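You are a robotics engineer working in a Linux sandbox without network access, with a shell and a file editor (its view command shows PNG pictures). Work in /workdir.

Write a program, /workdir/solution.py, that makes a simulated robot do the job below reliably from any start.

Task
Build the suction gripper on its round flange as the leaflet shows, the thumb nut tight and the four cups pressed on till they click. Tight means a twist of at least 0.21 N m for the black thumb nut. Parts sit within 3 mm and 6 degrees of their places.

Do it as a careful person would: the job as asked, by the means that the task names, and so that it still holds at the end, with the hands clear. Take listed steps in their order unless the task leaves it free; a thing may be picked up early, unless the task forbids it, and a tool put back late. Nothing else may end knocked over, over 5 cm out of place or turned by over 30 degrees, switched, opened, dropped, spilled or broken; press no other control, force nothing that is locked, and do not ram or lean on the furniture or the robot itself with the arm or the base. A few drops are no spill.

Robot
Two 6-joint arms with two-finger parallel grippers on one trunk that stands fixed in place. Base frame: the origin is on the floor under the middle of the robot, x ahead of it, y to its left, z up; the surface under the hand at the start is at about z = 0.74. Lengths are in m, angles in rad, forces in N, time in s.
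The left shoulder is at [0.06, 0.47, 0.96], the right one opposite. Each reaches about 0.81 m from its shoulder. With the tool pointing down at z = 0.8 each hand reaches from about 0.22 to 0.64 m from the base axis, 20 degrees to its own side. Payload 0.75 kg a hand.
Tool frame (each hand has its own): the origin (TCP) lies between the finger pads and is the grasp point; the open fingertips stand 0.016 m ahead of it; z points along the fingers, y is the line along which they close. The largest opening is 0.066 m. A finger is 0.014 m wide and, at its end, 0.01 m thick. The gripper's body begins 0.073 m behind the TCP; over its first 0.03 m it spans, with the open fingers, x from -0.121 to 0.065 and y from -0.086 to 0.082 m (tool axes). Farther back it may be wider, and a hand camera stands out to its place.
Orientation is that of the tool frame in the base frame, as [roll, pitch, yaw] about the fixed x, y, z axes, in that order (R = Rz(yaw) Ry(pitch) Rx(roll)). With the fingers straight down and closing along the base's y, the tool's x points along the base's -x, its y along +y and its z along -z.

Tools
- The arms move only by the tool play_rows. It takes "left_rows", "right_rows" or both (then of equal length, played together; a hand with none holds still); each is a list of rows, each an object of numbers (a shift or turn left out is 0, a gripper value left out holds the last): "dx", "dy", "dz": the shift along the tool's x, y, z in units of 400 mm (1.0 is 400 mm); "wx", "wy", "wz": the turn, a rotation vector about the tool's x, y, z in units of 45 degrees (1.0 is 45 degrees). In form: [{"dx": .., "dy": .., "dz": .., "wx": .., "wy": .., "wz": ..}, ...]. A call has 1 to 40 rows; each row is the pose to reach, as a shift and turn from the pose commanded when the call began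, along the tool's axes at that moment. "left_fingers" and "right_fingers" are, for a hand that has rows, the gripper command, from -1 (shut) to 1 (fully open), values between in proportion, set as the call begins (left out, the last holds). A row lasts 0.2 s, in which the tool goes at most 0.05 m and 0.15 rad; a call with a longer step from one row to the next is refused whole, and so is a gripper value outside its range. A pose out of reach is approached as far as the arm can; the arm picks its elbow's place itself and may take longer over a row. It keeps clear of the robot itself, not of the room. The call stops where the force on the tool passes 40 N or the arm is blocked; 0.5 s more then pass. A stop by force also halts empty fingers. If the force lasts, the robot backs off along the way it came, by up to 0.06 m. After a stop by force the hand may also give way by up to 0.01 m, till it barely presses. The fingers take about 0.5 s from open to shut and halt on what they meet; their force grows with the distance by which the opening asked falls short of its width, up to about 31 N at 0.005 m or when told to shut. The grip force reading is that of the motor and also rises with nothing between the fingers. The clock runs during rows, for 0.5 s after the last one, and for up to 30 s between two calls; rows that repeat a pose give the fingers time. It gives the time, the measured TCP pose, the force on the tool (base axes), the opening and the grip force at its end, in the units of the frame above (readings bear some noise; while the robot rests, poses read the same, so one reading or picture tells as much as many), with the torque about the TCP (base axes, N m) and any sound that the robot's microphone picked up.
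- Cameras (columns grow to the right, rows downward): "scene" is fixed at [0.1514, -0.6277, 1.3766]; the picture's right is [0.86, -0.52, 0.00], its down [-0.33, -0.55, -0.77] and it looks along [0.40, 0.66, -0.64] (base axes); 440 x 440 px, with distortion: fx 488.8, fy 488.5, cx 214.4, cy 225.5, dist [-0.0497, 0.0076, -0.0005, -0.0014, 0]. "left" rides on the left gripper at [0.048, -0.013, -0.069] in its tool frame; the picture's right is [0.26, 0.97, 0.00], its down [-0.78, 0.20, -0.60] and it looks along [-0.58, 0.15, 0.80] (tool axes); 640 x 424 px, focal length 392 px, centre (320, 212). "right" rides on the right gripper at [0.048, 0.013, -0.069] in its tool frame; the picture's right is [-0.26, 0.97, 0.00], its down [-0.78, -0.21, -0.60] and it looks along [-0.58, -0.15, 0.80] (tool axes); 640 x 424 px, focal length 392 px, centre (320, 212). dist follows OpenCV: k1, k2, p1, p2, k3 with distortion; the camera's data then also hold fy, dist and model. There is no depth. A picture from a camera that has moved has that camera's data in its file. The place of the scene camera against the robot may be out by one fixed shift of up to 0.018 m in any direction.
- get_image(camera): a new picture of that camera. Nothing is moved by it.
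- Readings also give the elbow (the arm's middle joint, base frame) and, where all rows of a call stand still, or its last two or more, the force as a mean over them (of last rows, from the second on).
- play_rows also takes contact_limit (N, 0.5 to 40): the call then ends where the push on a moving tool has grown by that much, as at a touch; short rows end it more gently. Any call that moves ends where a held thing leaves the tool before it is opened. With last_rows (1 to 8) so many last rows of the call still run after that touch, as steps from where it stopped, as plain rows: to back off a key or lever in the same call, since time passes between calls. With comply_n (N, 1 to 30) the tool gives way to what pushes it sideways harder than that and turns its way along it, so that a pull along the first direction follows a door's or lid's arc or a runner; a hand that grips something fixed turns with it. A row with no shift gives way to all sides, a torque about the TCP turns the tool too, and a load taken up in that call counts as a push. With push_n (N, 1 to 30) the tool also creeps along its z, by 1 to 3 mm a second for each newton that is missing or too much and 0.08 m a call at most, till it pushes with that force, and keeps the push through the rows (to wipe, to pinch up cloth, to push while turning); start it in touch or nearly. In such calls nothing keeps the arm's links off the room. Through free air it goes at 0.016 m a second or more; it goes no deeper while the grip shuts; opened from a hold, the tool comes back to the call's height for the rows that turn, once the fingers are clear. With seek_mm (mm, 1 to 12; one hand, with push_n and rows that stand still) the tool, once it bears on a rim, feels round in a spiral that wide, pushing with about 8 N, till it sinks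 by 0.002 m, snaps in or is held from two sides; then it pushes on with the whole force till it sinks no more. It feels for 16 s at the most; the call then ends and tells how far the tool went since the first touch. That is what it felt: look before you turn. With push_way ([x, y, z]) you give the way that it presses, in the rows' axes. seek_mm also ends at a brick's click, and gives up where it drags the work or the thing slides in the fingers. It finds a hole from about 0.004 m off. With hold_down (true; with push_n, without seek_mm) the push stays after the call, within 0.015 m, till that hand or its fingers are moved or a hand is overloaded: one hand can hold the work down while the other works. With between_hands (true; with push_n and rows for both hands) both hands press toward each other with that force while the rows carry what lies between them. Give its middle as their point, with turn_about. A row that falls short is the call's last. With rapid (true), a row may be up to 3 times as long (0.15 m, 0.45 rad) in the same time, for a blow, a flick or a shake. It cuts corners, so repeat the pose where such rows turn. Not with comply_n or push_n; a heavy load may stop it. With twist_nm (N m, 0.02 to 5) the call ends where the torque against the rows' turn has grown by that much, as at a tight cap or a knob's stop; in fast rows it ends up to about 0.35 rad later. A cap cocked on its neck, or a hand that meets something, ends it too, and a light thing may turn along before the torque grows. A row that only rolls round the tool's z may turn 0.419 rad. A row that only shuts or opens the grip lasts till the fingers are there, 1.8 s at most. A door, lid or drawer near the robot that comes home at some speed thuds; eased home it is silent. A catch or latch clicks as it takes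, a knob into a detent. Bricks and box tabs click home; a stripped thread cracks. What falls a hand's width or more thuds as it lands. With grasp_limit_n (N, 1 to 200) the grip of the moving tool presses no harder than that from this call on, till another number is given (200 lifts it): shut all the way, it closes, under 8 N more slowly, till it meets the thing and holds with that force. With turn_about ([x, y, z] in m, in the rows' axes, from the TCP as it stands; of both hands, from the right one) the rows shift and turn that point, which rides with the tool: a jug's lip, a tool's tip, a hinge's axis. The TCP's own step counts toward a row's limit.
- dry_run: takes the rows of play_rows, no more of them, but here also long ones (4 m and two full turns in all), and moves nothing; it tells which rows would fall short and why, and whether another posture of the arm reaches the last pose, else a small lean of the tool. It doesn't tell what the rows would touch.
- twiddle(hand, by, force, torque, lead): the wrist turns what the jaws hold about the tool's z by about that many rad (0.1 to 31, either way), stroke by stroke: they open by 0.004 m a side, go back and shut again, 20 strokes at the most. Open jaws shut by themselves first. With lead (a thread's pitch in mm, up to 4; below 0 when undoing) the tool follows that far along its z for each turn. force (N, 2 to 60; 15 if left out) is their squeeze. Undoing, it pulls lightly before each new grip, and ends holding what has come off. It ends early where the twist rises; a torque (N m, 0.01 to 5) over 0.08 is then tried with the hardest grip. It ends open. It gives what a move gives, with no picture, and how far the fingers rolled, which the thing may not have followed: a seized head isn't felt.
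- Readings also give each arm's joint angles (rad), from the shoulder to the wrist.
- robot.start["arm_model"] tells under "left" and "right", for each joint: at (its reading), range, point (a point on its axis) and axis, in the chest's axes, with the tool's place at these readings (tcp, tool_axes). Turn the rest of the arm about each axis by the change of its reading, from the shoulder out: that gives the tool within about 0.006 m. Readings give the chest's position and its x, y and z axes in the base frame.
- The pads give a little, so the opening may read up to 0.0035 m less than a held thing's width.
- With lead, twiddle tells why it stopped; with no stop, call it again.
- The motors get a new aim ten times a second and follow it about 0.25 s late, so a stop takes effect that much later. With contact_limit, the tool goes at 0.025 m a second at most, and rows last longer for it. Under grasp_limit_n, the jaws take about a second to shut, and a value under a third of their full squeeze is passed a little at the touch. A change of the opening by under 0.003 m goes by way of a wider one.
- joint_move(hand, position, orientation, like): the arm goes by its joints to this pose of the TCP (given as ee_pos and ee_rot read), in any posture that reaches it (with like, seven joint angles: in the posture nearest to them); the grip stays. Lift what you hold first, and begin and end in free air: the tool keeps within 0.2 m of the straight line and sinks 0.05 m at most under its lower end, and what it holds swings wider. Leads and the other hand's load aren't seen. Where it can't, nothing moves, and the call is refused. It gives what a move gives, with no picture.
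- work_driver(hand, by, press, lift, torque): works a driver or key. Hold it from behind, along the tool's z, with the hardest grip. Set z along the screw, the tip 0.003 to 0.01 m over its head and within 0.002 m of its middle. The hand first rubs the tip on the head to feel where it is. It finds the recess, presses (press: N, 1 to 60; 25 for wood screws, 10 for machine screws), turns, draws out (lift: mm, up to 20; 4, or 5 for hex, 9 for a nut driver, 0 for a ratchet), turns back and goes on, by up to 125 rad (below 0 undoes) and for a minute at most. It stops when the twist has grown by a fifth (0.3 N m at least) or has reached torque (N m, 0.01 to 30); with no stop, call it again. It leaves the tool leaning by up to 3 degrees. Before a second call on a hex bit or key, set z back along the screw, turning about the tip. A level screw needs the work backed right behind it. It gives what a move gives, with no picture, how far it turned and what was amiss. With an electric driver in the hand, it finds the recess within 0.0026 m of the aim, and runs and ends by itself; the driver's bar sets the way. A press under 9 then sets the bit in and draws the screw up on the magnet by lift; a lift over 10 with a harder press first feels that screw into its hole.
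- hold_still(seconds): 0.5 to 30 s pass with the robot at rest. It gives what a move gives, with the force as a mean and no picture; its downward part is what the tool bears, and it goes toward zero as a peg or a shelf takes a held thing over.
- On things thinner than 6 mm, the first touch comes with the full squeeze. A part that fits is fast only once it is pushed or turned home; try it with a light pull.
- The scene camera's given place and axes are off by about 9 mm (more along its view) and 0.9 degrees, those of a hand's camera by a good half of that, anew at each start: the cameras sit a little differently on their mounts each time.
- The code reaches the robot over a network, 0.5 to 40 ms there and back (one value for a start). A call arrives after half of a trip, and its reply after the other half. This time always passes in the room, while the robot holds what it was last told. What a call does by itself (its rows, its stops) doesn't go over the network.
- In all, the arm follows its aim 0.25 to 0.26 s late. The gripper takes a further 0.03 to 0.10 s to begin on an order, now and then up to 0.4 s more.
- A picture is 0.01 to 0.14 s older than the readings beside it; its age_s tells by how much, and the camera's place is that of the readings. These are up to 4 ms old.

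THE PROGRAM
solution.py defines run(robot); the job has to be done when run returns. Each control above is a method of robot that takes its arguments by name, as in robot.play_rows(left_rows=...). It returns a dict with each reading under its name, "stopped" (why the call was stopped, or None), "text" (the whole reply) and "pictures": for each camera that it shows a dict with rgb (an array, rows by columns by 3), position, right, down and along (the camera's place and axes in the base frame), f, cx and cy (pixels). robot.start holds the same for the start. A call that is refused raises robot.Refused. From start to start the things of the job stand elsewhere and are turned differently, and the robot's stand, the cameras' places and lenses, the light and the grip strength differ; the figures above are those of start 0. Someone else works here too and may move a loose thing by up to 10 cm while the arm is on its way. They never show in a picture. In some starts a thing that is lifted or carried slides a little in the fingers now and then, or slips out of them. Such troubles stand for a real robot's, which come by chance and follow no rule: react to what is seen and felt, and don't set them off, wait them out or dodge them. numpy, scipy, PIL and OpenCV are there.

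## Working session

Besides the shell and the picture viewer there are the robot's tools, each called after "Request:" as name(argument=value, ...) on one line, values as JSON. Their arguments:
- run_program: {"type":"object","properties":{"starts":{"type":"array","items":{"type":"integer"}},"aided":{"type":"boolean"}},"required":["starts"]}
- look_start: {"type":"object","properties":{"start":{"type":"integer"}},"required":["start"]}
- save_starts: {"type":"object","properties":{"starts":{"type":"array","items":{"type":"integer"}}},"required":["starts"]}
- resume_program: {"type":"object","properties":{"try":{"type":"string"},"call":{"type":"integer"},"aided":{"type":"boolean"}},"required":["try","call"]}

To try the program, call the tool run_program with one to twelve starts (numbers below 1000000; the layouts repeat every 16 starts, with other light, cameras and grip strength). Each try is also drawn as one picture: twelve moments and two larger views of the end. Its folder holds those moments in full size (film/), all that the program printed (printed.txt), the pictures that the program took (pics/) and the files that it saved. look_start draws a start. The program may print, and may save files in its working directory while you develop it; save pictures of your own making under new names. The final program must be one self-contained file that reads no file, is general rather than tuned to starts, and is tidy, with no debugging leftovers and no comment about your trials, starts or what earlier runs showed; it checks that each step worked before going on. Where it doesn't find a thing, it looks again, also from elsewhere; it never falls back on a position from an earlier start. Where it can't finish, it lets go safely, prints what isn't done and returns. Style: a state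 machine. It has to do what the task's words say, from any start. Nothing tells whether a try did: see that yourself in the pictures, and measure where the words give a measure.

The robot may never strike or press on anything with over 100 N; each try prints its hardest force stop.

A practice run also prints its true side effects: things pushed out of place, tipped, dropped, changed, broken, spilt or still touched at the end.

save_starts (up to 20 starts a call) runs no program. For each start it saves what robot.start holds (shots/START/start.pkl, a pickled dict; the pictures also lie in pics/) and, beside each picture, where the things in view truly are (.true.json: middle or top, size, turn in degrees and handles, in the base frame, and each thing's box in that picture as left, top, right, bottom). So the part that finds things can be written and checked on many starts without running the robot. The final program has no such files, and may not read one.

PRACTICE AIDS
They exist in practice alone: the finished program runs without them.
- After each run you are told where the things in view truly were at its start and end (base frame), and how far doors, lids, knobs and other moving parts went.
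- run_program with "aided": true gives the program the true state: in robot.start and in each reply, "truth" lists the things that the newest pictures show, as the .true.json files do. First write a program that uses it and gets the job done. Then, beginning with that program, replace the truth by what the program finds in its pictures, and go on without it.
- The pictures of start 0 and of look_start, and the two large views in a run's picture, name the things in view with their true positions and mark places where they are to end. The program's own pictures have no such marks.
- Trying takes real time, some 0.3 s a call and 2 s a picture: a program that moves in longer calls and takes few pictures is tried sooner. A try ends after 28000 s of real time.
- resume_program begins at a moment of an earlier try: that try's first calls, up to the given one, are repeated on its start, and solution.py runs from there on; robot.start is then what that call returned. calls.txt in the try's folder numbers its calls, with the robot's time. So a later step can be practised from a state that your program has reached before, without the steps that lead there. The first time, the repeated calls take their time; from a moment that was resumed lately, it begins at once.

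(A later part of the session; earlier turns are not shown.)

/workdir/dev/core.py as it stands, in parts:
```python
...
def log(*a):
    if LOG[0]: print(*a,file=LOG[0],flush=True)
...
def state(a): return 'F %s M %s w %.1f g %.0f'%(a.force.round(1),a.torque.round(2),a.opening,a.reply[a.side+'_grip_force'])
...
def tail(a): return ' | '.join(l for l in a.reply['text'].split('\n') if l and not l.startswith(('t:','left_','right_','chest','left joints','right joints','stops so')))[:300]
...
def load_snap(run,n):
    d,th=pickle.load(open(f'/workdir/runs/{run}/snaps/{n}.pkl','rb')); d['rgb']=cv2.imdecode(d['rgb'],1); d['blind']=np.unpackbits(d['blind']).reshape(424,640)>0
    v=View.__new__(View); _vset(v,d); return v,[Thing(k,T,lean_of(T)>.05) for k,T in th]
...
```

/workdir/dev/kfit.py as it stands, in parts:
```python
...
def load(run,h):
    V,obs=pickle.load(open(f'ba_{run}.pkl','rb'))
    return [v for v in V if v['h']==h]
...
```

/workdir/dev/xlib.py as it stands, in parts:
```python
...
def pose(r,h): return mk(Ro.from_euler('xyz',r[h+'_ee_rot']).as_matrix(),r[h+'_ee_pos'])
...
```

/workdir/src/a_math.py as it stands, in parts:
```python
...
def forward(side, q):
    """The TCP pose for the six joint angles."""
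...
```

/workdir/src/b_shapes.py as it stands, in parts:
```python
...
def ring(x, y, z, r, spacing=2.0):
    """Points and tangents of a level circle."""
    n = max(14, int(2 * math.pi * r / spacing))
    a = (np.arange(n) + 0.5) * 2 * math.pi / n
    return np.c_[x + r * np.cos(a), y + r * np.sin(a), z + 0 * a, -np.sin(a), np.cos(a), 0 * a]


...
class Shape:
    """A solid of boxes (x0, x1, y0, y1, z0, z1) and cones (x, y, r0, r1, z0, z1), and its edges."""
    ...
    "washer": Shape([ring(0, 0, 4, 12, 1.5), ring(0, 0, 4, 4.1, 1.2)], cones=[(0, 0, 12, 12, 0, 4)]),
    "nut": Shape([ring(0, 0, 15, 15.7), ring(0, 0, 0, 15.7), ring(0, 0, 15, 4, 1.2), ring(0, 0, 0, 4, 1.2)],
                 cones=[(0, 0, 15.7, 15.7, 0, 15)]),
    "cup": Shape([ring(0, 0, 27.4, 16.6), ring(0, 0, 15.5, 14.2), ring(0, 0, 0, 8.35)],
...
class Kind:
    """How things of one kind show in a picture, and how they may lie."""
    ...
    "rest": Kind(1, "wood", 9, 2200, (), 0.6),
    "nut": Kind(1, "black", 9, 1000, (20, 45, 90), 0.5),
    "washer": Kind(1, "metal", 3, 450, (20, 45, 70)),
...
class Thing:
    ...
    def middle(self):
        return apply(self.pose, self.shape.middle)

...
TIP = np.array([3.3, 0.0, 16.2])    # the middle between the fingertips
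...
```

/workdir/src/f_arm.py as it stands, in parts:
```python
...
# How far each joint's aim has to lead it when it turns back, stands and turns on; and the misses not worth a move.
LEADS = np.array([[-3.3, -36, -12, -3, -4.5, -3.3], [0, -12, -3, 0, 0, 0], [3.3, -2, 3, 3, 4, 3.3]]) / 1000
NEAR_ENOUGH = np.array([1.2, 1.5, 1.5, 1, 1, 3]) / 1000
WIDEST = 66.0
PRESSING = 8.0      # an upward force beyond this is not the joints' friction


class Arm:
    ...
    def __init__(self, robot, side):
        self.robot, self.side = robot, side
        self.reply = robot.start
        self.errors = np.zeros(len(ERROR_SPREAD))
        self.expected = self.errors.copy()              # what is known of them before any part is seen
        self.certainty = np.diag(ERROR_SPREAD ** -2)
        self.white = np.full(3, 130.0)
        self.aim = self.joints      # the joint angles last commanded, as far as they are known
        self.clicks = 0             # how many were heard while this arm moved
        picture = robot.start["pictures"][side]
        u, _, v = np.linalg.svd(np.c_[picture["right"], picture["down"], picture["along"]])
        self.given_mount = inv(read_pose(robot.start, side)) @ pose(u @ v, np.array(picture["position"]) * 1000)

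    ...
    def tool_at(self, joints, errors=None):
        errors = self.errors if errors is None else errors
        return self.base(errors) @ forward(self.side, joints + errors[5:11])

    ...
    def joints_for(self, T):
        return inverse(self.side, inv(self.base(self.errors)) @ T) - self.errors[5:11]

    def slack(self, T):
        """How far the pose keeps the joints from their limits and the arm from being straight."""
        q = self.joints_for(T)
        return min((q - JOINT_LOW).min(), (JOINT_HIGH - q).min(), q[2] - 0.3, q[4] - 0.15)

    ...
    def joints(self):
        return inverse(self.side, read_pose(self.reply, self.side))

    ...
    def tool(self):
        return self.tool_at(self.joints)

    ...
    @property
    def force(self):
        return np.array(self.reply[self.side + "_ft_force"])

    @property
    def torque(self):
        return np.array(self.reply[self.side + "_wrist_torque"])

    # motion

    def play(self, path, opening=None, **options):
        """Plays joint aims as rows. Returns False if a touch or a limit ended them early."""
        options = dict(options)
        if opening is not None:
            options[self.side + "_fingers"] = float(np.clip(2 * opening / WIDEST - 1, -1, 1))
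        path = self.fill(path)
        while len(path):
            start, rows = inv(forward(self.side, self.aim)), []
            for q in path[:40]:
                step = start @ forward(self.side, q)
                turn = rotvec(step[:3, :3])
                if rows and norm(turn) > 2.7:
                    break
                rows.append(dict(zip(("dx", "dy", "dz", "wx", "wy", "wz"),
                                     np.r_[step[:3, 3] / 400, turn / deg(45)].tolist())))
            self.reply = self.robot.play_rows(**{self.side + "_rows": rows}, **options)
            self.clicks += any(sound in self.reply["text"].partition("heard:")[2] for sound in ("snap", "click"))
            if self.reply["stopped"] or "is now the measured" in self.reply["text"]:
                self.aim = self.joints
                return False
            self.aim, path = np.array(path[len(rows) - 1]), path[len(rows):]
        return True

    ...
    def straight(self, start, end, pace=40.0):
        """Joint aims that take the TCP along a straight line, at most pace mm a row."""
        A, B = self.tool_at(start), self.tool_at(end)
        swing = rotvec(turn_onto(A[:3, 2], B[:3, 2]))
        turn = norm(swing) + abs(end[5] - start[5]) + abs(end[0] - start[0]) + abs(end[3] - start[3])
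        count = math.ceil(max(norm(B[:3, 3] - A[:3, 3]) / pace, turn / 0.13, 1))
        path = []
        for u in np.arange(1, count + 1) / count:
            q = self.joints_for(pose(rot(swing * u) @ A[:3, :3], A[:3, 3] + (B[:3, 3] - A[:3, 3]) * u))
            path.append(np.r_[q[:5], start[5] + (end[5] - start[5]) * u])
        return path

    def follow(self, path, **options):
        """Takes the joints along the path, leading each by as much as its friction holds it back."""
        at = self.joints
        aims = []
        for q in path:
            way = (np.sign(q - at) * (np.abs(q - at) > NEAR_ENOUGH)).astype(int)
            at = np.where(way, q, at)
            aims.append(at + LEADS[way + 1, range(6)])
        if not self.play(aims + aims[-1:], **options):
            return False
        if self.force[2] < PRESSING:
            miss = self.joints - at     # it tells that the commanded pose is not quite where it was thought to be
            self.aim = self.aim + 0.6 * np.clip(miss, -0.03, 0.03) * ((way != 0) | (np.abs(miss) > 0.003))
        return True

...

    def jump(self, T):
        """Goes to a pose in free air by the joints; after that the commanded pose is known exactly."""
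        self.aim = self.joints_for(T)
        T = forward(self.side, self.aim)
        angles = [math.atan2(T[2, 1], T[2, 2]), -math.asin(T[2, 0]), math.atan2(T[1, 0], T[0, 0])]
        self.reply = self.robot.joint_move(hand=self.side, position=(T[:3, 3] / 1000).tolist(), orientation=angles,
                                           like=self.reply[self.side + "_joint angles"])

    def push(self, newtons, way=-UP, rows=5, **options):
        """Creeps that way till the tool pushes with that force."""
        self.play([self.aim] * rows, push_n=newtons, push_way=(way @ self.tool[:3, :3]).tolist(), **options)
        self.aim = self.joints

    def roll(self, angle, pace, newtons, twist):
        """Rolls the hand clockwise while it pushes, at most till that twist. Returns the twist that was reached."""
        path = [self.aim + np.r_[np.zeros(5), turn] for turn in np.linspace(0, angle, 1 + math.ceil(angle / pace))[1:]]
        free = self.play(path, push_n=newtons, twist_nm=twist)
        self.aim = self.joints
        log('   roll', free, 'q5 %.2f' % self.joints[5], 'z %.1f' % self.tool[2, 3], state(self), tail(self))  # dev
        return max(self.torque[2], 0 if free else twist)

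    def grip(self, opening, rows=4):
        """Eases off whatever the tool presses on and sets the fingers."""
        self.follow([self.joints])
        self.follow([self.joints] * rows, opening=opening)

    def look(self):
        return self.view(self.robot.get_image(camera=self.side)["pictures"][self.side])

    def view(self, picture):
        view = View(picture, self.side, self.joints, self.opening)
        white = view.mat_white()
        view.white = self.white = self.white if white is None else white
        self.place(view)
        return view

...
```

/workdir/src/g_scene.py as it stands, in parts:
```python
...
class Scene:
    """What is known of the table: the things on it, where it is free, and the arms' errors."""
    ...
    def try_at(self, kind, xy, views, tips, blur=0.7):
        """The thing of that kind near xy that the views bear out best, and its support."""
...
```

```bash
cd /workdir && cat src/c_view.py
```

```text
# ---------------------------------------------------------------- pictures and edge fitting


TABLE = 740.0
CELL = 2.0      # the chart is a picture of the table from above, with columns along x and rows along y
CHART_FROM, CHART_SIZE = np.array([120.0, -620.0]), (370, 620)


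@dataclass
class Match:
    """Model points, the picture edges found for them, and those edges' normals."""
    points: np.ndarray
    found: np.ndarray
    normals: np.ndarray
    tried: int


class View:
    """One picture of a hand camera, with the joint readings at which it was taken."""

    def __init__(self, picture, side, joints, opening):
        self.side, self.joints, self.opening = side, joints, opening
        self.rgb = np.ascontiguousarray(picture["rgb"])
        self.f = picture["f"]
        self.centre = np.array([picture["cx"], picture["cy"]]) - 0.5
        self.size = np.array(self.rgb.shape[1::-1])
        self.camera = np.eye(4)
        self.tool = np.eye(4)
        self.blind = np.zeros(self.rgb.shape[:2], bool)
        self.slip = np.zeros(6)     # what the camera's pose differs by from the arm's model
        self.white = np.ones(3)     # what the camera reads for a grey as light as the mat
        self.smooth = cv2.GaussianBlur(np.sqrt(self.rgb.astype(np.float32) + 8) * 22, (0, 0), 0.7)
        self._flow, self._colours = {}, {}

    def cover_fingers(self):
        cover = np.zeros(self.blind.shape, np.uint8)
        for corners in both_fingers(FINGER, self.opening):
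            hull = cv2.convexHull(np.rint(self.project(apply(self.tool, corners))).astype(np.int32))
            cv2.fillConvexPoly(cover, hull, 1)
        self.blind = cv2.dilate(cover, np.ones((7, 7), np.uint8)) > 0

    def cover(self, things):
        self.blind = self.blind | self.silhouettes(things, 4)
        self._flow, self._colours = {}, {}

    def mat_white(self):
        """The white balance that the green mat gives, if enough of it is in view."""
        r, g, b = np.moveaxis(self.rgb[::6, ::6].astype(float), 2, 0)
        mat = (g > 1.1 * r) & (g > 1.02 * b) & (g > 50)
        return np.median(np.c_[r[mat], g[mat], b[mat]], 0) / (0.81, 1, 0.85) if mat.mean() > 0.08 else None

    def coloured(self, name):
        if not self._colours:
            r, g, b = np.moveaxis(cv2.GaussianBlur(self.rgb, (0, 0), 1.0) / self.white.astype(np.float32), 2, 0)
            grey = (np.abs(r - g) < 0.1 * g + 0.02) & (np.abs(b - g) < 0.13 * g + 0.02)
            self._colours = {
                "mat": (g > 1.11 * r) & (g > 1.05 * b),
                "orange": (r > 1.24 * g) & (b < (0.4 + 0.12 * g) * g) & (r > 0.4),
                "red": (r > 1.75 * g) & (b > 0.6 * g) & (r > 0.35),
                "blue": (b > 1.3 * g) & (b > 1.7 * r) & (b > 0.25),
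                "wood": (r > 1.1 * g) & (r < 1.7 * g) & (b > 0.47 * g) & (b < 0.85 * g),
                "black": grey & (g < 0.72),
                "metal": grey & (g > 0.5)}
        return self._colours[name] & ~self.blind

    def tint(self, colour):
        """2 on or next to that colour, 0 behind the fingers, 1 elsewhere."""
        if ("tint", colour) not in self._colours:
            grown = cv2.dilate(self.coloured(colour).astype(np.uint8), np.ones((7, 7), np.uint8))
            self._colours["tint", colour] = (grown + 1) * ~self.blind
        return self._colours["tint", colour]

    @property
    def eye(self):
        return self.camera[:3, 3]

    def pixels(self, local):
        return self.centre + self.f * local[..., :2] / np.maximum(local[..., 2:], 1.0)

    def project(self, points):
        return self.pixels(apply(inv(self.camera), points))

    def rays(self, uv):
        uv = np.asarray(uv, float)
        return np.concatenate([(uv - self.centre) / self.f, np.ones_like(uv[..., :1])], -1) @ self.camera[:3, :3].T

    def on_level(self, uv, z):
        """Where the rays through the pixels meet the level z."""
        d = self.rays(uv)
        return self.eye + d * (z - self.eye[2]) / np.minimum(d[..., 2:], -1e-3)

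    def at(self, image, uv):
        ij = np.minimum(np.maximum(uv + 0.5, 0), self.size - 1).astype(int)
        return image[ij[..., 1], ij[..., 0]]

    def shows(self, uv, margin=3):
        """Which pixels are in the picture and not behind a finger."""
        return ((uv > margin) & (uv < self.size - 1 - margin)).all(-1) & ~self.at(self.blind, uv)

    def flow(self, blur):
        """Edge directions as complex numbers of twice the angle; their size is 1 on clear edges."""
        if blur not in self._flow:
            gx = cv2.Sobel(self.smooth, cv2.CV_32F, 1, 0) / 8
            gy = cv2.Sobel(self.smooth, cv2.CV_32F, 0, 1) / 8
            xx, xy, yy = (cv2.GaussianBlur(a.sum(2), (0, 0), blur) for a in (gx * gx, gx * gy, gy * gy))
            self._flow[blur] = ((xx - yy + 2j * xy) / (xx + yy + 16 / blur) * ~self.blind).astype(np.complex64)
        return self._flow[blur]

    def trace(self, edges, T):
        """Pixels and picture normals of edge points that are given in the frame T."""
        local = inv(self.camera) @ T
        uv = self.pixels(apply(local, edges[:, :3]))
        along = unit(self.pixels(apply(local, edges[:, :3] + 0.1 * edges[:, 3:])) - uv)
        return uv, along[:, ::-1] * (-1, 1)

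    def facing(self, thing, others=()):
        """The edge points of the thing that neither it nor the others hide."""
        eye = apply(inv(thing.pose), self.eye)
        edges = thing.shape.contours(eye)
        edges = edges[~thing.shape.hides(edges[:, :3], eye)]
        for other in self.in_front(thing, others):
            into = inv(other.pose)
            edges = edges[~other.shape.hides(apply(into @ thing.pose, edges[:, :3]), apply(into, self.eye))]
        return edges[apply(inv(self.camera) @ thing.pose, edges[:, :3])[:, 2] > 30]

    def in_front(self, thing, others):
        """Those of the others that may hide some of the thing."""
        things = [thing] + [other for other in others if other is not thing]
        rays = np.array([t.middle for t in things]) - self.eye
        spread = np.array([t.shape.size for t in things]) / norm(rays, axis=1)
        overlap = norm(unit(rays) - unit(rays[0]), axis=1) < 1.1 * (spread + spread[0])
        return [other for other, near in zip(things[1:], overlap[1:]) if near]

    def match(self, edges, T, reach):
        """Looks across each edge, up to reach pixels, for the nearest clear step in colour."""
        uv, normals = self.trace(edges, T)
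        seen = self.shows(uv)
        edges, uv, normals = edges[seen], uv[seen], normals[seen]
        if not len(uv):
            return Match(edges[:, :3], uv, normals, 0)
        steps = np.arange(-reach - 1, reach + 1.01, 0.5)
        grid = (uv[:, None] + normals[:, None] * steps[:, None]).astype(np.float32)
        along = (normals[:, None, ::-1] * (-1, 1)).astype(np.float32)
        profile = sum(cv2.remap(self.smooth, grid + k * along, None, cv2.INTER_LINEAR,
                                borderMode=cv2.BORDER_REPLICATE) for k in (-1, 0, 1)) / 3
        slope, steps = norm(profile[:, 2:] - profile[:, :-2], axis=2), steps[1:-1]
        peak = slope[:, 1:-1] * ((slope[:, 1:-1] >= slope[:, 2:]) & (slope[:, 1:-1] >= slope[:, :-2]))
        best = (np.minimum(peak, 25 + 0.1 * peak) * np.exp(-1.4 * (steps[1:-1] / reach) ** 2)).argmax(1)
        k = np.arange(len(best))
        a, b, c = slope[k, best], slope[k, best + 1], slope[k, best + 2]
        offset = steps[best + 1] + 0.5 * np.clip(0.5 * (a - c) / (a - 2 * b + c - 1e-9), -0.5, 0.5)
        found = uv + normals * offset[:, None]
        good = (peak[k, best] > 4.5) & self.shows(found)
        return Match(edges[good, :3], found[good], normals[good], len(uv))

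    def misfit(self, match, T):
        """The pixel errors of a match, and their derivatives by a nudge of T."""
        arms = match.points @ T[:3, :3].T
        local = apply(inv(self.camera), arms + T[:3, 3])
        errors = ((self.pixels(local) - match.found) * match.normals).sum(1)
        depth = local[:, 2:]
        slope = self.f / depth * np.c_[match.normals, -(match.normals * local[:, :2]).sum(1, keepdims=True) / depth]
        slope = slope @ self.camera[:3, :3].T
        return errors, np.c_[slope, np.cross(arms, slope)]

    def equations(self, match, T, scale):
        """Robust normal equations of a match for a nudge of T."""
        errors, J = self.misfit(match, T)
        weights = 1 / (1 + (errors / scale) ** 2) / (1 + scale ** 2)
        return J.T @ (J * weights[:, None]), J.T @ (weights * errors)

    def best_shift(self, edges, T, reach):
        """The score and the pixel shift at which the edges best line up with the picture."""
        uv, normals = self.trace(edges, T)
        near = (np.abs(uv - self.centre) < self.size / 2 + reach / 2).all(1)
        if near.sum() < 8:
            return 0.0, np.zeros(2)
        every = 1 + near.sum() // 250
        uv, normals = uv[near][::every], normals[near][::every]
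        stride = 1 if reach <= 12 else 2
        steps = np.arange(-reach, reach + 1, stride)
        pad = 2 * reach + 2
        flow = np.pad(self.flow(float(stride)), pad)
        ij = np.rint(uv).astype(int) + pad
        turn = ((normals[:, 0] - 1j * normals[:, 1]) ** 2).astype(np.complex64)
        scores = np.einsum("k,kij->ij", turn, flow[ij[:, 1, None, None] + steps[:, None],
                                                   ij[:, 0, None, None] + steps]).real
        scores *= 1 - 0.08 * (steps[:, None] ** 2 + steps ** 2) / reach ** 2
        i, j = np.unravel_index(scores.argmax(), scores.shape)
        return float(scores[i, j]) * every, np.array([steps[j], steps[i]], float)

    def support(self, thing, others, offsets, blur):
        """For each offset of the thing: how many of its edge points the picture bears out, and how many it shows."""
        edges = self.facing(thing, others)
        if not len(edges):
            return np.zeros((2, len(offsets)))
        edges = edges[::1 + len(edges) * len(offsets) // 12000]
        normals = self.trace(edges, thing.pose)[1]
        points = apply(inv(self.camera) @ thing.pose, edges[:, :3]).T.astype(np.float32)
        x, y, z = points[:, None] + (offsets @ self.camera[:3, :3]).T.astype(np.float32)[:, :, None]
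        z = np.maximum(z, 1) / np.float32(self.f)
        u, v = x / z + np.float32(self.centre[0]), y / z + np.float32(self.centre[1])
        flow = cv2.remap(self.flow(blur).view(np.float32).reshape(*self.blind.shape, 2), u, v, cv2.INTER_NEAREST)
        tint = cv2.remap(self.tint(KINDS[thing.kind].colour), u, v, cv2.INTER_NEAREST)
        weights = np.array([0, KINDS[thing.kind].off_colour, 1], np.float32)[tint]
        turn = (normals[:, 0] + 1j * normals[:, 1]) ** 2
        return ((flow[..., 0] * weights) @ turn.real + (flow[..., 1] * weights) @ turn.imag), (tint > 0).sum(1)

    def sees(self, thing):
        local = apply(inv(self.camera) @ thing.pose, thing.shape.skin[::5])
        return bool((self.shows(self.pixels(local)) & (local[:, 2] > 30) & (local[:, 2] < 520)).any())

    def silhouettes(self, things, margin):
        cover = np.zeros(self.blind.shape, np.uint8)
        for thing in filter(self.sees, things):
            for skin in thing.shape.skins:
                uv = np.clip(self.project(apply(thing.pose, skin)), -3000, 3000)
                cv2.fillConvexPoly(cover, cv2.convexHull(np.rint(uv).astype(np.int32)), 1)
        return cv2.dilate(cover, np.ones((2 * margin + 1,) * 2, np.uint8)) > 0

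    def from_above(self, image, z):
        """The image laid out on the chart of the table, as if all in it were at the level z."""
        to_camera = inv(self.camera)[:3] @ np.array([[CELL, 0, CHART_FROM[0]], [0, CELL, CHART_FROM[1]],
                                                     [0, 0, z], [0, 0, 1]])
        lens = np.array([[self.f, 0, self.centre[0]], [0, self.f, self.centre[1]], [0, 0, 1]])
        a, b, c = to_camera[2].astype(np.float32)
        depth = a * np.arange(CHART_SIZE[0], dtype=np.float32) + b * np.arange(CHART_SIZE[1], dtype=np.float32)[:, None] + c
        laid = cv2.warpPerspective(image.astype(np.float32), lens @ to_camera, CHART_SIZE,
                                   flags=cv2.INTER_LINEAR | cv2.WARP_INVERSE_MAP)
        return laid * (np.maximum(np.minimum(2.6 - depth / 200, 1), 0) * (depth > 30))[..., None]

    def blobs(self, kind):
        """Middle pixels of the patches in full view that have the colour and size of that kind of thing."""
        looks = KINDS[kind]
        count, labels, stats, middles = cv2.connectedComponentsWithStats(self.coloured(looks.colour).astype(np.uint8))
        for k in np.flatnonzero(stats[1:, 4] > 20) + 1:
            a, b, c = self.on_level(middles[k] + [(0, 0), (1, 0), (0, 1)], TABLE + looks.level)
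            if 0.6 < stats[k, 4] * norm(np.cross(b - a, c - a)) / looks.area < 1.7 and norm(a - self.eye) < 450:
                patch = (labels == k).astype(np.uint8)
                rim = np.argwhere(cv2.dilate(patch, np.ones((9, 9), np.uint8)) > patch)[:, ::-1]
                if self.shows(rim, 0).all() and self.at(self.coloured("mat"), rim).mean() > 0.25:
                    yield middles[k]
```

```bash
cd /workdir/dev && export OMP_NUM_THREADS=1 OPENBLAS_NUM_THREADS=1 && python - <<'E'
from core import *
for r in ('022_start37','022_start41'):
    D=pickle.load(open(f'/workdir/runs/{r}/data.pkl','rb'))
    for tag,side,aim,q,F,M,Fm,T,stop in D:
        if tag in('held','lift') or tag.startswith('carry'):
            w=T[:3,3]-WRIST_TO_TCP*T[:3,2]-SHOULDER[side]
            print(tag,side,(q*1000).round(0),'lag %.0f'%((aim-q)[1]*1000),'wrist',norm(w[:2]).round(),w[2].round(),'z %.0f'%T[2,3],bool(stop))
E
cd /workdir; grep -h "errand.*flange" runs/021_*/log.txt; grep -h -c "flight stopped" runs/021_*/log.txt; grep -A12 -h "errand.*cup.*seat" runs/021_start36/log.txt | head -5; grep -h -B1 -A6 "push 3" runs/021_start36/log.txt | grep -v snap\] | cut -c1-190 | tail -60
```

```text
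held right [ 652.  948. 1068.  302.  826. 2364.] lag -12 wrist 549.0 -2.0 z 773 False
lift right [ 652.  948. 1067.  300.  828. 2366.] lag -18 wrist 549.0 -2.0 z 773 False
lift right [ 652.  945. 1069.  294.  842. 2365.] lag -33 wrist 549.0 -1.0 z 773 False
lift right [ 652.  941. 1068.  287.  872. 2377.] lag -45 wrist 549.0 1.0 z 774 False
lift right [ 652.  937. 1069.  282.  892. 2388.] lag -57 wrist 549.0 3.0 z 775 False
lift right [ 652.  921. 1067.  275.  924. 2401.] lag -63 wrist 549.0 13.0 z 784 False
lift right [ 652.  901. 1053.  268.  957. 2414.] lag -64 wrist 550.0 27.0 z 798 False
lift right [ 652.  896. 1035.  259. 1003. 2426.] lag -84 wrist 552.0 35.0 z 805 False
lift right [ 652.  895. 1004.  251. 1049. 2440.] lag -103 wrist 555.0 45.0 z 814 False
lift right [ 652.  895.  968.  244. 1101. 2457.] lag -120 wrist 559.0 55.0 z 824 False
carry15 right [ 648.  893. 1043.  248. 1072. 2443.] lag 0 wrist 551.0 35.0 z 802 True
carry15 right [ 652.  820.  959.  241. 1105. 2465.] lag -45 wrist 554.0 100.0 z 872 False
carry15 right [ 652.  799.  828.  232. 1251. 2498.] lag -45 wrist 556.0 150.0 z 922 False
carry15 right [ 653.  798.  940.  240. 1114. 2469.] lag -23 wrist 552.0 117.0 z 891 False
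carry30 right [ 640.  722. 1415.  286.  908. 2366.] lag 0 wrist 496.0 25.0 z 792 True
carry30 right [ 646.  772.  993.  252. 1093. 2451.] lag 2 wrist 547.0 115.0 z 889 False
carry30 right [ 646.  772.  890.  236. 1221. 2487.] lag -18 wrist 551.0 146.0 z 918 False
carry30 right [ 646.  772.  993.  245. 1089. 2455.] lag 2 wrist 546.0 116.0 z 890 False
held left [ -924.   959.  1057.  -293.   866. -2247.] lag -12 wrist 552.0 -3.0 z 772 False
lift left [ -923.   960.  1053.  -291.   877. -2242.] lag -19 wrist 553.0 -3.0 z 772 False
lift left [ -923.   957.  1054.  -288.   893. -2241.] lag -34 wrist 552.0 -2.0 z 772 False
lift left [ -923.   953.  1056.  -283.   913. -2256.] lag -46 wrist 552.0 0.0 z 773 False
lift left [ -923.   950.  1054.  -279.   937. -2266.] lag -60 wrist 553.0 2.0 z 774 False
lift left [ -923.   946.  1054.  -272.   967. -2277.] lag -77 wrist 553.0 5.0 z 775 False
lift left [ -923.   946.  1045.  -261.   997. -2293.] lag -98 wrist 554.0 7.0 z 777 False
lift left [ -923.   944.  1019.  -252.  1046. -2307.] lag -121 wrist 557.0 15.0 z 784 False
lift left [ -923.   943.   989.  -244.  1089. -2323.] lag 0 wrist 560.0 24.0 z 792 True
lift left [ -923.   944.   974.  -238.  1124. -2341.] lag 0 wrist 562.0 28.0 z 796 True
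carry15 left [-1066.  1031.   809.  -206.  1171. -2505.] lag -1 wrist 579.0 26.0 z 793 False
carry15 left [ -931.   977.   966.  -235.  1123. -2340.] lag -34 wrist 563.0 11.0 z 778 False
carry15 left [ -926.   973.   946.  -226.  1222. -2362.] lag -97 wrist 565.0 19.0 z 785 False
carry15 left [ -925.   970.   969.  -235.  1129. -2339.] lag -27 wrist 563.0 14.0 z 781 False
carry30 left [-1070.  1017.   834.  -207.  1162. -2509.] lag 13 wrist 576.0 27.0 z 794 False
carry30 left [ -934.   974.   977.  -233.  1116. -2345.] lag -31 wrist 562.0 10.0 z 777 False
carry30 left [ -930.   970.   963.  -224.  1212. -2366.] lag -94 wrist 563.0 17.0 z 782 False
carry30 left [ -929.   970.   968.  -233.  1130. -2344.] lag -27 wrist 563.0 15.0 z 781 False
  errand l flange (467,48) cost 12.3 take 2.2 lean 14 open 16 slant 14 -> (array([455., 130.]), 0.0)
  errand l flange (456,127) cost 20.1 take 0.3 lean 0 open 16 slant 0 -> (array([295.,  10.]), 0.0)
  errand r flange (295,9) cost 21.3 take 0.4 lean 0 open 16 slant 0 -> (array([ 355., -360.]), 0.0)
  errand r flange (361,-347) cost 1.9 take 0.1 lean 0 open 16 slant 0 -> (array([ 525., -380.]), 0.0)
  errand r flange (359,-347) cost 1.9 take 0.2 lean 0 open 16 slant 0 -> (array([ 525., -380.]), 0.0)
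  errand r flange (364,-342) cost 2.2 take 0.4 lean 0 open 16 slant 0 -> (array([ 525., -380.]), 0.0)
  errand r flange (362,-344) cost 2.0 take 0.2 lean 0 open 16 slant 0 -> (array([ 525., -380.]), 0.0)
  errand r flange (359,-347) cost 1.9 take 0.2 lean 0 open 16 slant 0 -> (array([ 525., -380.]), 0.0)
  errand r flange (361,-346) cost 1.9 take 0.1 lean 0 open 16 slant 0 -> (array([ 525., -380.]), 0.0)
  errand r flange (361,-346) cost 1.9 take 0.1 lean 0 open 16 slant 0 -> (array([ 525., -380.]), 0.0)
  errand r flange (361,-346) cost 1.9 take 0.1 lean 0 open 16 slant 0 -> (array([ 525., -380.]), 0.0)
  errand r flange (359,-348) cost 1.9 take 0.2 lean 0 open 16 slant 0 -> (array([ 525., -380.]), 0.0)
  errand r flange (363,-343) cost 2.2 take 0.4 lean 0 open 16 slant 0 -> (array([ 525., -380.]), 0.0)
  errand l flange (399,3) cost 9.8 take 1.7 lean 15 open 16 slant 14 -> (array([365.,  40.]), 0.0)
  errand r flange (391,-2) cost 9.9 take 1.0 lean 15 open 16 slant 14 -> (array([355.,  30.]), 0.0)
  errand r flange (439,-40) cost 10.1 take 0.9 lean 15 open 16 slant 14 -> (array([355.,  30.]), 0.0)
  errand l flange (380,4) cost 2.1 take 0.8 lean 7 open 16 slant 7 -> (array([285.,  10.]), 0.0)
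  errand r flange (517,-56) cost 9.1 take 2.2 lean 22 open 16 slant 22 -> (array([315.,  10.]), 0.0)
  errand l flange (540,206) cost 5.6 take 0.4 lean 7 open 16 slant 7 -> (array([495., 220.]), 0.0)
  errand l flange (392,-49) cost 10.3 take 2.4 lean 22 open 16 slant 22 -> (array([445., 170.]), 0.0)
  errand l flange (232,49) cost 6.1 take 0.1 lean 0 open 15 slant 0 -> (array([275.,  10.]), 0.0)
  errand l flange (350,66) cost 11.5 take 3.0 lean 14 open 16 slant 14 -> (array([285., -20.]), 0.0)
9
1
0
2
0
3
0
5
  errand l cup    (345,110) cost 0.0 take 0.0 lean 0 open 16 slant 0 -> seat
== approach 467 t 883
  seen True [ 0.  -0.1 -0.1] sup 0.77
     [snap 77]
  seen True [ 0.3 -0.2 -0.1] sup 0.76
    refit [0. 0. 0.] 0.70 0.70
  in hand [-0.087 -0.032 -0.419  0.     0.019 -0.001] w 31.4
     [snap 58]
== release 259 t 508
  flange True [0.496 0.948 0.135 0.002] sup 0.72
    refit [0. 0. 2.] 0.67 0.63
--
    down 1.5 [ 0.   0.1 -0.1] fz 1.5
  push 3 short 1.1 [-0.4  0.1  1.1] F [0.7 2.  1.8] M [-0.04  0.06 -0.03] w 22.5 g 34 
    refit [0. 0. 0.] 0.51 0.51
  in hand [ 0.037 -0.037 -0.298  0.    -0.005  0.   ] w 22.5
     [snap 65]
== release 286 t 545
  flange True [ 0.389  0.41   0.073 -0.001] sup 0.77
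    refit [0. 0. 2.] 0.77 0.76
--
    down 1.5 [-0.5  0.1 -0.8] fz 0.0
  push 3 short 11.9 [ 2.7 -0.1 11.9] F [-2.8 -3.9  8.3] M [-0.13  0.1  -0.03] w 30.9 g 33 
  SEEK short 8.0 [ 3.2 -1.4  8. ] F [ 0.4 -0.3  2.8] M [ 0.13 -0.13 -0.02] w 30.9 g 32 the right tool went since the first touch: [0.0013, 0.0002, -0.0039] | stopped in row 5 (right hand): i
    refit [ 0.  0. -1.] 0.48 0.51
  in hand [-0.193 -0.076 -0.778  0.002 -0.025  0.   ] w 30.9
     [snap 72]
== release 316 t 591
  flange True [-0.452 -0.718 -0.011  0.013] sup 0.69
--
    down 1.5 [-0.6  0.3 -0.5] fz -0.2
  push 3 short 10.1 [ 2.1 -0.7 10.1] F [-0.5  0.2  3.5] M [0.18 0.   0.  ] w 29.9 g 33 
  SEEK short 0.6 [ 0.9 -2.3  0.6] F [-0.2 -0.1  5.1] M [ 0.16 -0.01  0.02] w 29.9 g 33 the left tool went since the first touch: [-0.0019, 0.0005, -0.0096] | heard: snap | stopped in row 5 (
    refit [0. 0. 0.] 0.73 0.73
  in hand [ 0.314 -0.03  -0.583  0.001  0.006 -0.   ] w 29.9
     [snap 82]
== release 491 t 926
  flange False [1.378 7.064 0.04  0.104] sup 0.35
--
    down 1.5 [-0.4  0.   0.6] fz 1.3
  push 3 short 9.7 [ 2.9 -0.6  9.7] F [-0.1  1.9  7.5] M [ 0.23  0.12 -0.03] w 30.3 g 33 
  SEEK short 0.1 [5.4 0.4 0.1] F [-0.5  1.2  0.6] M [-0.21 -0.07 -0.01] w 30.3 g 33 the left tool went since the first touch: [0.002, -0.0017, -0.0096] | heard: snap | stopped in row 5 (left
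    refit [0. 0. 1.] 0.73 0.73
  in hand [ 0.697  0.09  -0.094 -0.001  0.022  0.   ] w 30.3
     [snap 89]
== release 524 t 984
  flange True [-2.134  2.637  0.026 -0.045] sup 0.72
--
    down 1.5 [0.7 0.2 1.3] fz 1.3
  push 3 short 7.3 [ 0.8 -0.4  7.3] F [-2.5  0.9  4.3] M [-0.01  0.11 -0.02] w 31.0 g 34 
  push 7 short 0.2 [ 2.2 -1.2  0.2] F [-2.4  0.4 11.6] M [0.   0.14 0.01] w 31.0 g 33 heard: snap
    refit [0. 0. 1.] 0.57 0.52
  in hand [ 0.682 -0.117 -0.465  0.003  0.029 -0.002] w 31.0
     [snap 96]
== release 552 t 1023
  flange True [-1.669 -1.559  0.047  0.009] sup 0.85
--
    down 1.5 [ 0.8 -0.4 -0.4] fz 1.2
  push 3 short 6.2 [1.5 0.8 6.2] F [-1.6  2.3  2.9] M [-0.04  0.06 -0.05] w 29.8 g 32 
  push 7 short -1.2 [ 1.7  0.4 -1.2] F [-5.4 -2.  11.3] M [-0.26  0.09 -0.1 ] w 29.8 g 33 heard: snap
    refit [0. 0. 1.] 0.67 0.69
  in hand [ 0.07  -0.092  0.937 -0.002  0.017 -0.001] w 29.8
     [snap 103]
== release 581 t 1067
  flange True [ 0.669 -0.55  -0.096 -0.006] sup 0.67
```

```bash
cd /workdir && cp -r src src_021
python - <<'E'
import re
p='src/f_arm.py'; s=open(p).read()
s=s.replace('''LEADS = np.array([[-3.3, -36, -12, -3, -4.5, -3.3], [0, -12, -3, 0, 0, 0], [3.3, -2, 3, 3, 4, 3.3]]) / 1000
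NEAR_ENOUGH = np.array([1.2, 1.5, 1.5, 1, 1, 3]) / 1000
WIDEST = 66.0
PRESSING = 8.0      # an upward force beyond this is not the joints' friction
''','''LEADS = np.array([[-3.3, -46, -12, -3, -4.5, -3.3], [0, -23, -4, 0, 0, 0], [3.3, -4, 3, 3, 4, 3.3]]) / 1000
NEAR_ENOUGH = np.array([1.2, 1.5, 1.5, 1, 1, 3]) / 1000
STIFFNESS = np.array([160, 230, 260, 50, 70, 20]) * 1000.0     # N mm a rad
WIDEST = 66.0
TOUCHING, PRESSING = 4.0, 8.0       # upward forces: one that is hardly the joints' friction, and one that surely isn't
''')
s=s.replace('''        self.clicks = 0             # how many were heard while this arm moved
''','''        self.load = 0.0             # the weight in the hand, if it is worth mentioning
        self.clicks = 0             # how many were heard while this arm was at work
''')
s=s.replace('''    def slack(self, T):''','''    def slopes(self, point):
        """For each joint, the twist that it gives the tool about that point of it."""
        q, at = self.joints, pose(None, point)
        return np.array([gap(self.tool_at(q) @ at, self.tool_at(q + step) @ at) for step in 1e-4 * np.eye(6)]).T * 1e4

    def slack(self, T):''')
s=s.replace('''    # motion

''','''    def listen(self, reply):
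        self.clicks += any(sound in reply["text"].partition("heard:")[2] for sound in ("snap", "click"))
        return reply

    # motion

''')
s=s.replace('''            self.reply = self.robot.play_rows(**{self.side + "_rows": rows}, **options)
            self.clicks += any(sound in self.reply["text"].partition("heard:")[2] for sound in ("snap", "click"))
''','''            self.reply = self.listen(self.robot.play_rows(**{self.side + "_rows": rows}, **options))
''')
s=s.replace('''        count = math.ceil(max(norm(B[:3, 3] - A[:3, 3]) / pace, turn / 0.13, 1))
''','''        rise = (start[1] - end[1]) / 0.03 if self.load else 0
        count = math.ceil(max(norm(B[:3, 3] - A[:3, 3]) / pace, turn / 0.13, rise, 1))
''')
a=s.index('    def follow(self'); b=s.index('    def jump(self')
s=s[:a]+'''    def follow(self, path, push=None, **options):
        """Takes the joints along the path, leading each by as much as its friction holds it back.

        With a push (N) the shoulder bears down all the way, and the joints are braced for that much more force.
        """
        at, aims = self.joints, []
        brace = self.slopes(TIP)[2] * (self.load - (push or 0)) / STIFFNESS
        for q in path:
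            way = (np.sign(q - at) * (np.abs(q - at) > NEAR_ENOUGH)).astype(int)
            at = np.where(way, q, at)
            if push is not None:
                way[1] = 1
            leads = LEADS[way + 1, range(6)]
            leads[1] *= norm(forward(self.side, at)[:2, 3] - SHOULDER[self.side][:2]) / 500
            aims.append(at + leads + brace)
        if not self.play(aims + aims[-1:], **options):
            return False
        if self.force[2] + self.load < (PRESSING if push is None else TOUCHING):
            miss = self.joints - at     # it tells that the commanded pose is not quite where it was thought to be
            self.aim = self.aim + 0.6 * np.clip(miss, -0.03, 0.03) * ((way != 0) | (np.abs(miss) > 0.003))
        return True

    def move(self, *poses, pace=40.0, **options):
        path = [self.joints]
        for T in poses:
            path += self.straight(path[-1], self.joints_for(T), min(pace, 25) if self.load else pace)
        return self.heave(path[1:]) if self.load else self.follow(path[1:], **options)

    def heave(self, path):
        """Follows the path step by step and waits for the shoulder, which can only just raise a load."""
        for q in path:
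            for _ in range(4):
                if not self.follow([q]):
                    return False
                log('      heave', ((self.joints - q) * 1000).round(), 'z %.0f' % self.tool[2, 3], 'lev %.0f' % leverage(self, self.tool))  # dev
                if self.joints[1] < q[1] + 0.018:
                    break
            else:
                return False
        return True

    def steer(self, T, point, push=None, swings=np.zeros((1, 6))):
        """Takes a point of the tool down to where it is in the pose T, and then through the swings about there.

        Only the shoulder and the wrist move: they alone can make small steps without turning back far.
        """
        weights, level = np.array([1, 1, 1, 30, 30, 30]), [0, 1, 3, 4, 5]
        J = self.slopes(point) * weights[:, None]
        miss = gap(self.tool @ pose(None, point), T @ pose(None, point)) * weights
        down = max((np.linalg.pinv(J[:, [1, 3, 4, 5]]) @ miss)[0], 0)
        wrists = (miss - J[:, 1] * down + swings * weights)[:, level] @ np.linalg.pinv(J[level, 3:]).T
        return self.follow([self.joints + np.r_[0, down, 0, wrist] for wrist in wrists], push)

'''+s[b:]
a=s.index('    def push(self'); b=s.index('    def grip(self')
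s=s[:a]+'''    def roll(self, angle, pace, push, twist):
        """Rolls the hand clockwise while it pushes down, at most till that twist. Returns the twist that was reached."""
        turns = np.linspace(0, angle, 1 + math.ceil(angle / pace))
        free = self.follow([self.joints + np.r_[np.zeros(5), turn] for turn in turns], push, twist_nm=twist)
        log('   roll', free, 'q5 %.2f' % self.joints[5], 'z %.1f' % self.tool[2, 3], state(self), tail(self))  # dev
        return max(self.torque[2], 0 if free else twist)

'''+s[b:]
s=s.replace('''self.view(self.robot.get_image(camera=self.side)["pictures"][self.side])''','''self.view(self.listen(self.robot.get_image(camera=self.side))["pictures"][self.side])''')
open(p,'w').write(s)

p='src/b_shapes.py'; s=open(p).read()
s=s.replace('''    "nut": Shape([ring(0, 0, 15, 15.7), ring(0, 0, 0, 15.7), ring(0, 0, 15, 4, 1.2), ring(0, 0, 0, 4, 1.2)],
                 cones=[(0, 0, 15.7, 15.7, 0, 15)]),''','''    "nut": Shape([ring(0, 0, 15, 15.7), ring(0, 0, 3.5, 15.7), ring(0, 0, 0, 8.3), ring(0, 0, 15, 4, 1.2),
                  ring(0, 0, 0, 4, 1.2)], cones=[(0, 0, 15.7, 15.7, 3.5, 15), (0, 0, 8.3, 8.3, 0, 3.5)]),''')
s=s.replace('''"nut": Kind(1, "black", 9, 1000, (20, 45, 90), 0.5),''','''"nut": Kind(1, "black", 9, 1000, (180, 20, 45, 90), 0.7, 0.7),''')
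open(p,'w').write(s)
E
grep -n "nut" runs/021_start43/log.txt | head -20; grep -n -A14 "errand.*nut" runs/021_start43/log.txt | grep snap | head; grep -n -A6 "errand.*nut" runs/021_start36/log.txt | grep snap | head -4; cat dev/zoom.py
```

```text
11:   nut [ 551.3 -106.3  747.4] lean 0
321:  errand r nut    (551,-106) cost 2.6 take 1.5 lean 22 open 16 slant 22 -> seat
361:  CHECK nut inf
368:  CHECK again nut inf
370:   found nut [281.6 135.3 747.3] lean 0
376:  errand l nut    (281,135) cost 0.2 take 0.1 lean 0 open 16 slant 0 -> seat
413:  CHECK nut 0.42483382340742537
324-     [snap 51]
326-     [snap 52]
335-     [snap 53]
379-     [snap 64]
381-     [snap 65]
390-     [snap 66]
348-     [snap 67]
350-     [snap 68]
# zoom.py kind halfwidth RUN:n ... : crops round the thing of that kind
from core import *
import sys
kind,h=sys.argv[1],int(sys.argv[2]); ims=[]; ov=os.environ.get('O')
for a in sys.argv[3:]:
    r,ns=a.split(':')
    for n in ns.split(','):
        v,t=load_snap(r,int(n)); c=[x for x in t if x.kind==kind]; c=min(c,key=lambda x:norm(v.project(x.middle)-v.centre))
        u,w=np.clip(v.project(c.middle),h,v.size-h).astype(int); s=220/h
        im=overlay(v,t,s) if ov else cv2.resize(v.rgb,None,fx=s,fy=s,interpolation=cv2.INTER_CUBIC)
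        im=im[int((w-h)*s):,int((u-h)*s):][:436,:436]; im=(255*(im/255)**.7).astype(np.uint8).copy(); cv2.putText(im,n,(4,20),0,.7,(255,255,0),2); ims.append(im)
tile(ims,4)
```

```bash
cd /workdir/dev && export OMP_NUM_THREADS=1 OPENBLAS_NUM_THREADS=1 && sed -n 368,381p ../runs/021_start43/log.txt | cut -c1-100 | tr '\n' ' '; echo; grep -n -A4 "errand.*nut" ../runs/021_start37/log.txt | head -12 | cut -c1-100; grep -A7 "errand.*nut" ../runs/021_start3[5678]/log.txt | grep "snap [0-9]" | awk -F'[/ \\]]+' '{print $3,$(NF-1)}' | head -40 | tr '\n' ';'; O=1 python zoom.py nut 70 021_start43:51,61,62,63,64,65 021_start36:67,68
```

```text
  CHECK again nut inf == find 286 t 532    found nut [281.6 135.3 747.3] lean 0      [snap 61]      [snap 62]      [snap 63] == choose 292 t 552      [snap job 8]   errand l nut    (281,135) cost 0.2 take 0.1 lean 0 open 16 slant 0 -> seat == approach 292 t 552   seen True [0.3 2.6 0. ] sup 0.48      [snap 64]   seen True [-0.8 -0.3 -0. ] sup 0.44      [snap 65] 
278:  errand l nut    (406,2) cost 2.9 take 2.5 lean 14 open 16 slant 14 -> seat
279-== approach 208 t 352
280-  seen False [0. 0. 0.] sup 0.26
281-     [snap 43]
282-== find 211 t 367
--
289:  errand l nut    (406,2) cost 2.8 take 2.4 lean 14 open 16 slant 14 -> seat
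290-== approach 218 t 384
291-  seen False [0. 0. 0.] sup 0.26
292-     [snap 47]
293-== find 220 t 390
--
021_start35 82;021_start35 83;021_start36 67;021_start36 68;021_start37 43;021_start37 44;021_start37 45;021_start37 47;021_start37 48;021_start37 49;021_start37 51;021_start37 52;021_start37 56;021_start37 57;021_start37 58;021_start37 60;021_start37 61;021_start37 62;021_start37 64;021_start37 65;021_start37 66;021_start37 68;021_start37 69;021_start37 70;021_start37 72;021_start37 73;021_start37 74;021_start37 76;021_start37 77;021_start37 78;021_start37 80;021_start37 81;021_start37 82;021_start37 84;021_start37 85;021_start37 86;021_start37 88;021_start37 89;021_start37 90;021_start37 92;
```

View /workdir/pics/a.png

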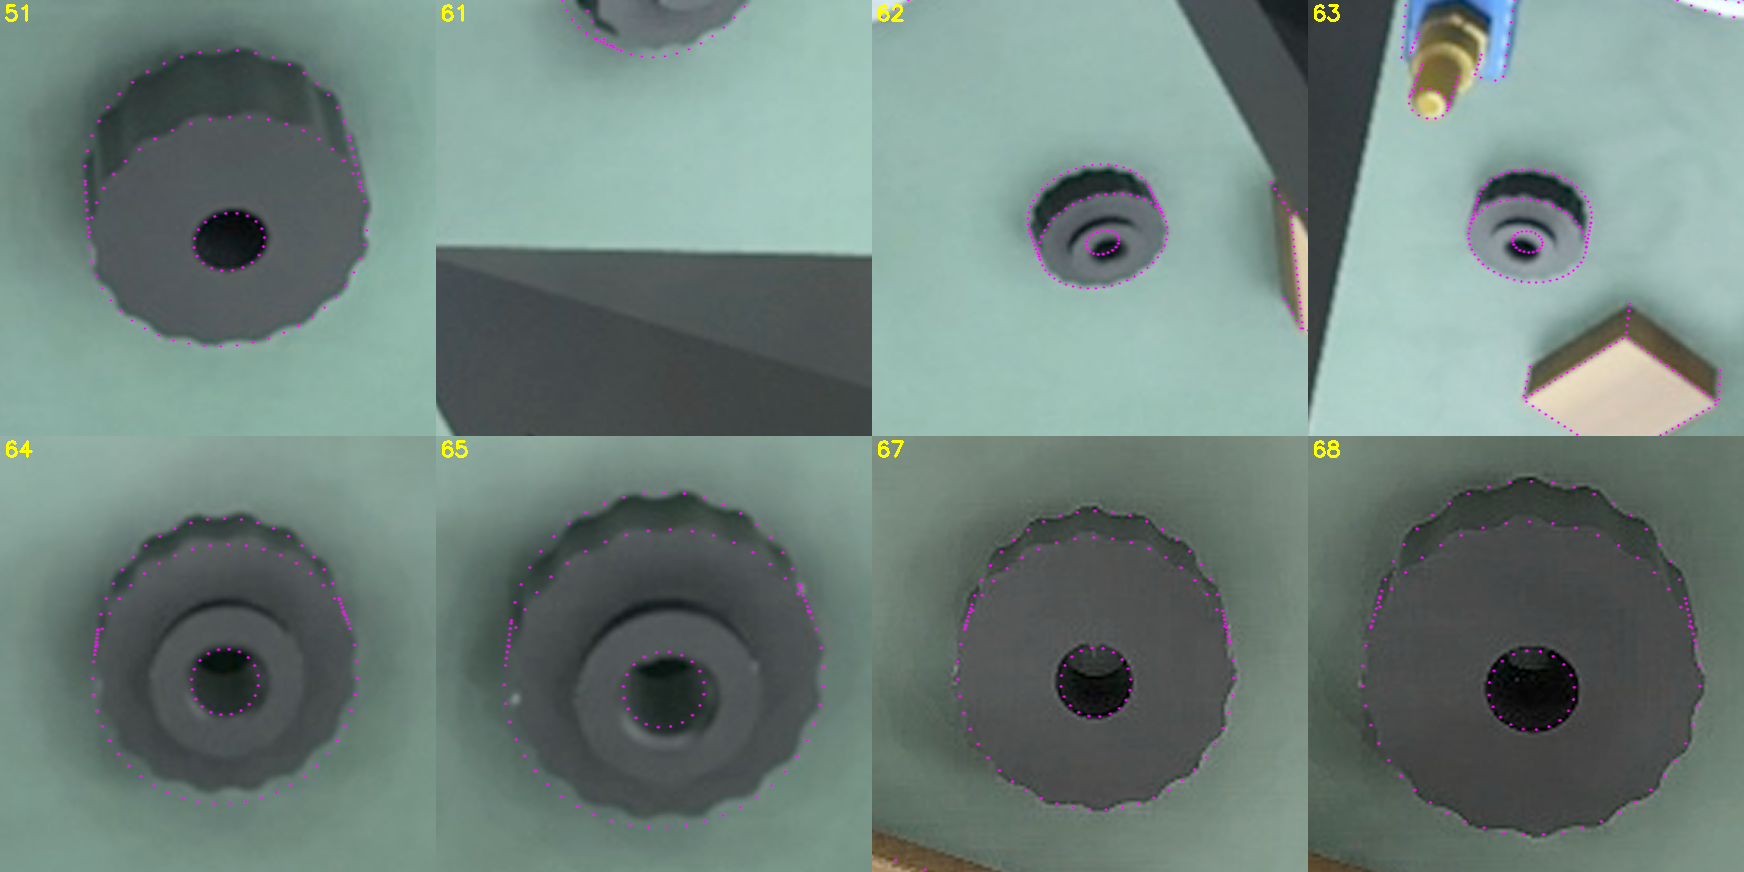

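```bash
cd /workdir/dev && export OMP_NUM_THREADS=1 OPENBLAS_NUM_THREADS=1 && cat > n1.py <<'E'
from core import *
import core
sets=[('021_start43',[61,62,63]),('021_start43',[64]),('021_start43',[65]),('021_start43',[51]),('021_start36',[67]),('021_start37',[43]),('021_start37',[44,45,46]),('021_start35',[82])]
for h,r,hr in ((3.5,8.3,4),(4.5,8.3,4.1),(5,8.3,4.1),(4,8.6,4.2),(3,8.6,4.2)):
    SHAPES['nut']=Shape([ring(0,0,15,15.7),ring(0,0,h,15.7),ring(0,0,0,r),ring(0,0,15,hr,1.2),ring(0,0,0,hr+.3,1.2)],cones=[(0,0,15.7,15.7,h,15),(0,0,r,r,0,h)])
    out=[]
    for run,ns in sets:
        L=[load_snap(run,n) for n in ns]; V=[v for v,t in L]; th=L[0][1]; nut=[t for t in th if t.kind=='nut'][0]
        S=Scene({}); S.things=[t for t in th if t is not nut]
        out.append('%.2f/%.2f'%tuple(S.try_at('nut',nut.middle[:2],V,tips)[1] for tips in((0,),(180,))))
    print(h,r,' '.join(out))
E
python n1.py
```

```text
3.5 8.3 0.65/0.70 0.58/0.61 0.45/0.55 0.70/0.44 0.58/0.45 0.34/0.29 0.79/0.61 0.52/0.41
4.5 8.3 0.63/0.70 0.59/0.61 0.48/0.52 0.71/0.45 0.59/0.48 0.35/0.29 0.79/0.59 0.53/0.41
5 8.3 0.61/0.67 0.60/0.60 0.49/0.50 0.69/0.42 0.58/0.46 0.35/0.29 0.78/0.56 0.53/0.41
4 8.6 0.65/0.69 0.60/0.64 0.47/0.57 0.71/0.44 0.59/0.46 0.36/0.29 0.79/0.59 0.54/0.41
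3 8.6 0.65/0.69 0.58/0.64 0.45/0.56 0.70/0.45 0.59/0.47 0.36/0.29 0.78/0.62 0.54/0.41
```

```bash
cd /workdir/dev && export OMP_NUM_THREADS=1 OPENBLAS_NUM_THREADS=1 && sed -i 's/(180, 20, 45, 90), 0.7, 0.7)/(90, 180, 20, 45), 0.55, 0.7)/' ../src/b_shapes.py && python zoom.py nut 80 021_start37:43,44,45,47 && cp ../pics/a.png ../pics/b.png && O=1 python zoom.py nut 80 021_start37:43,44,45,47 && python -c "
import cv2,numpy as np
cv2.imwrite('../pics/a.png',cv2.resize(np.vstack([cv2.imread('../pics/b.png'),cv2.imread('../pics/a.png')]),None,fx=.75,fy=.75))"
```

```text
(no output)
```

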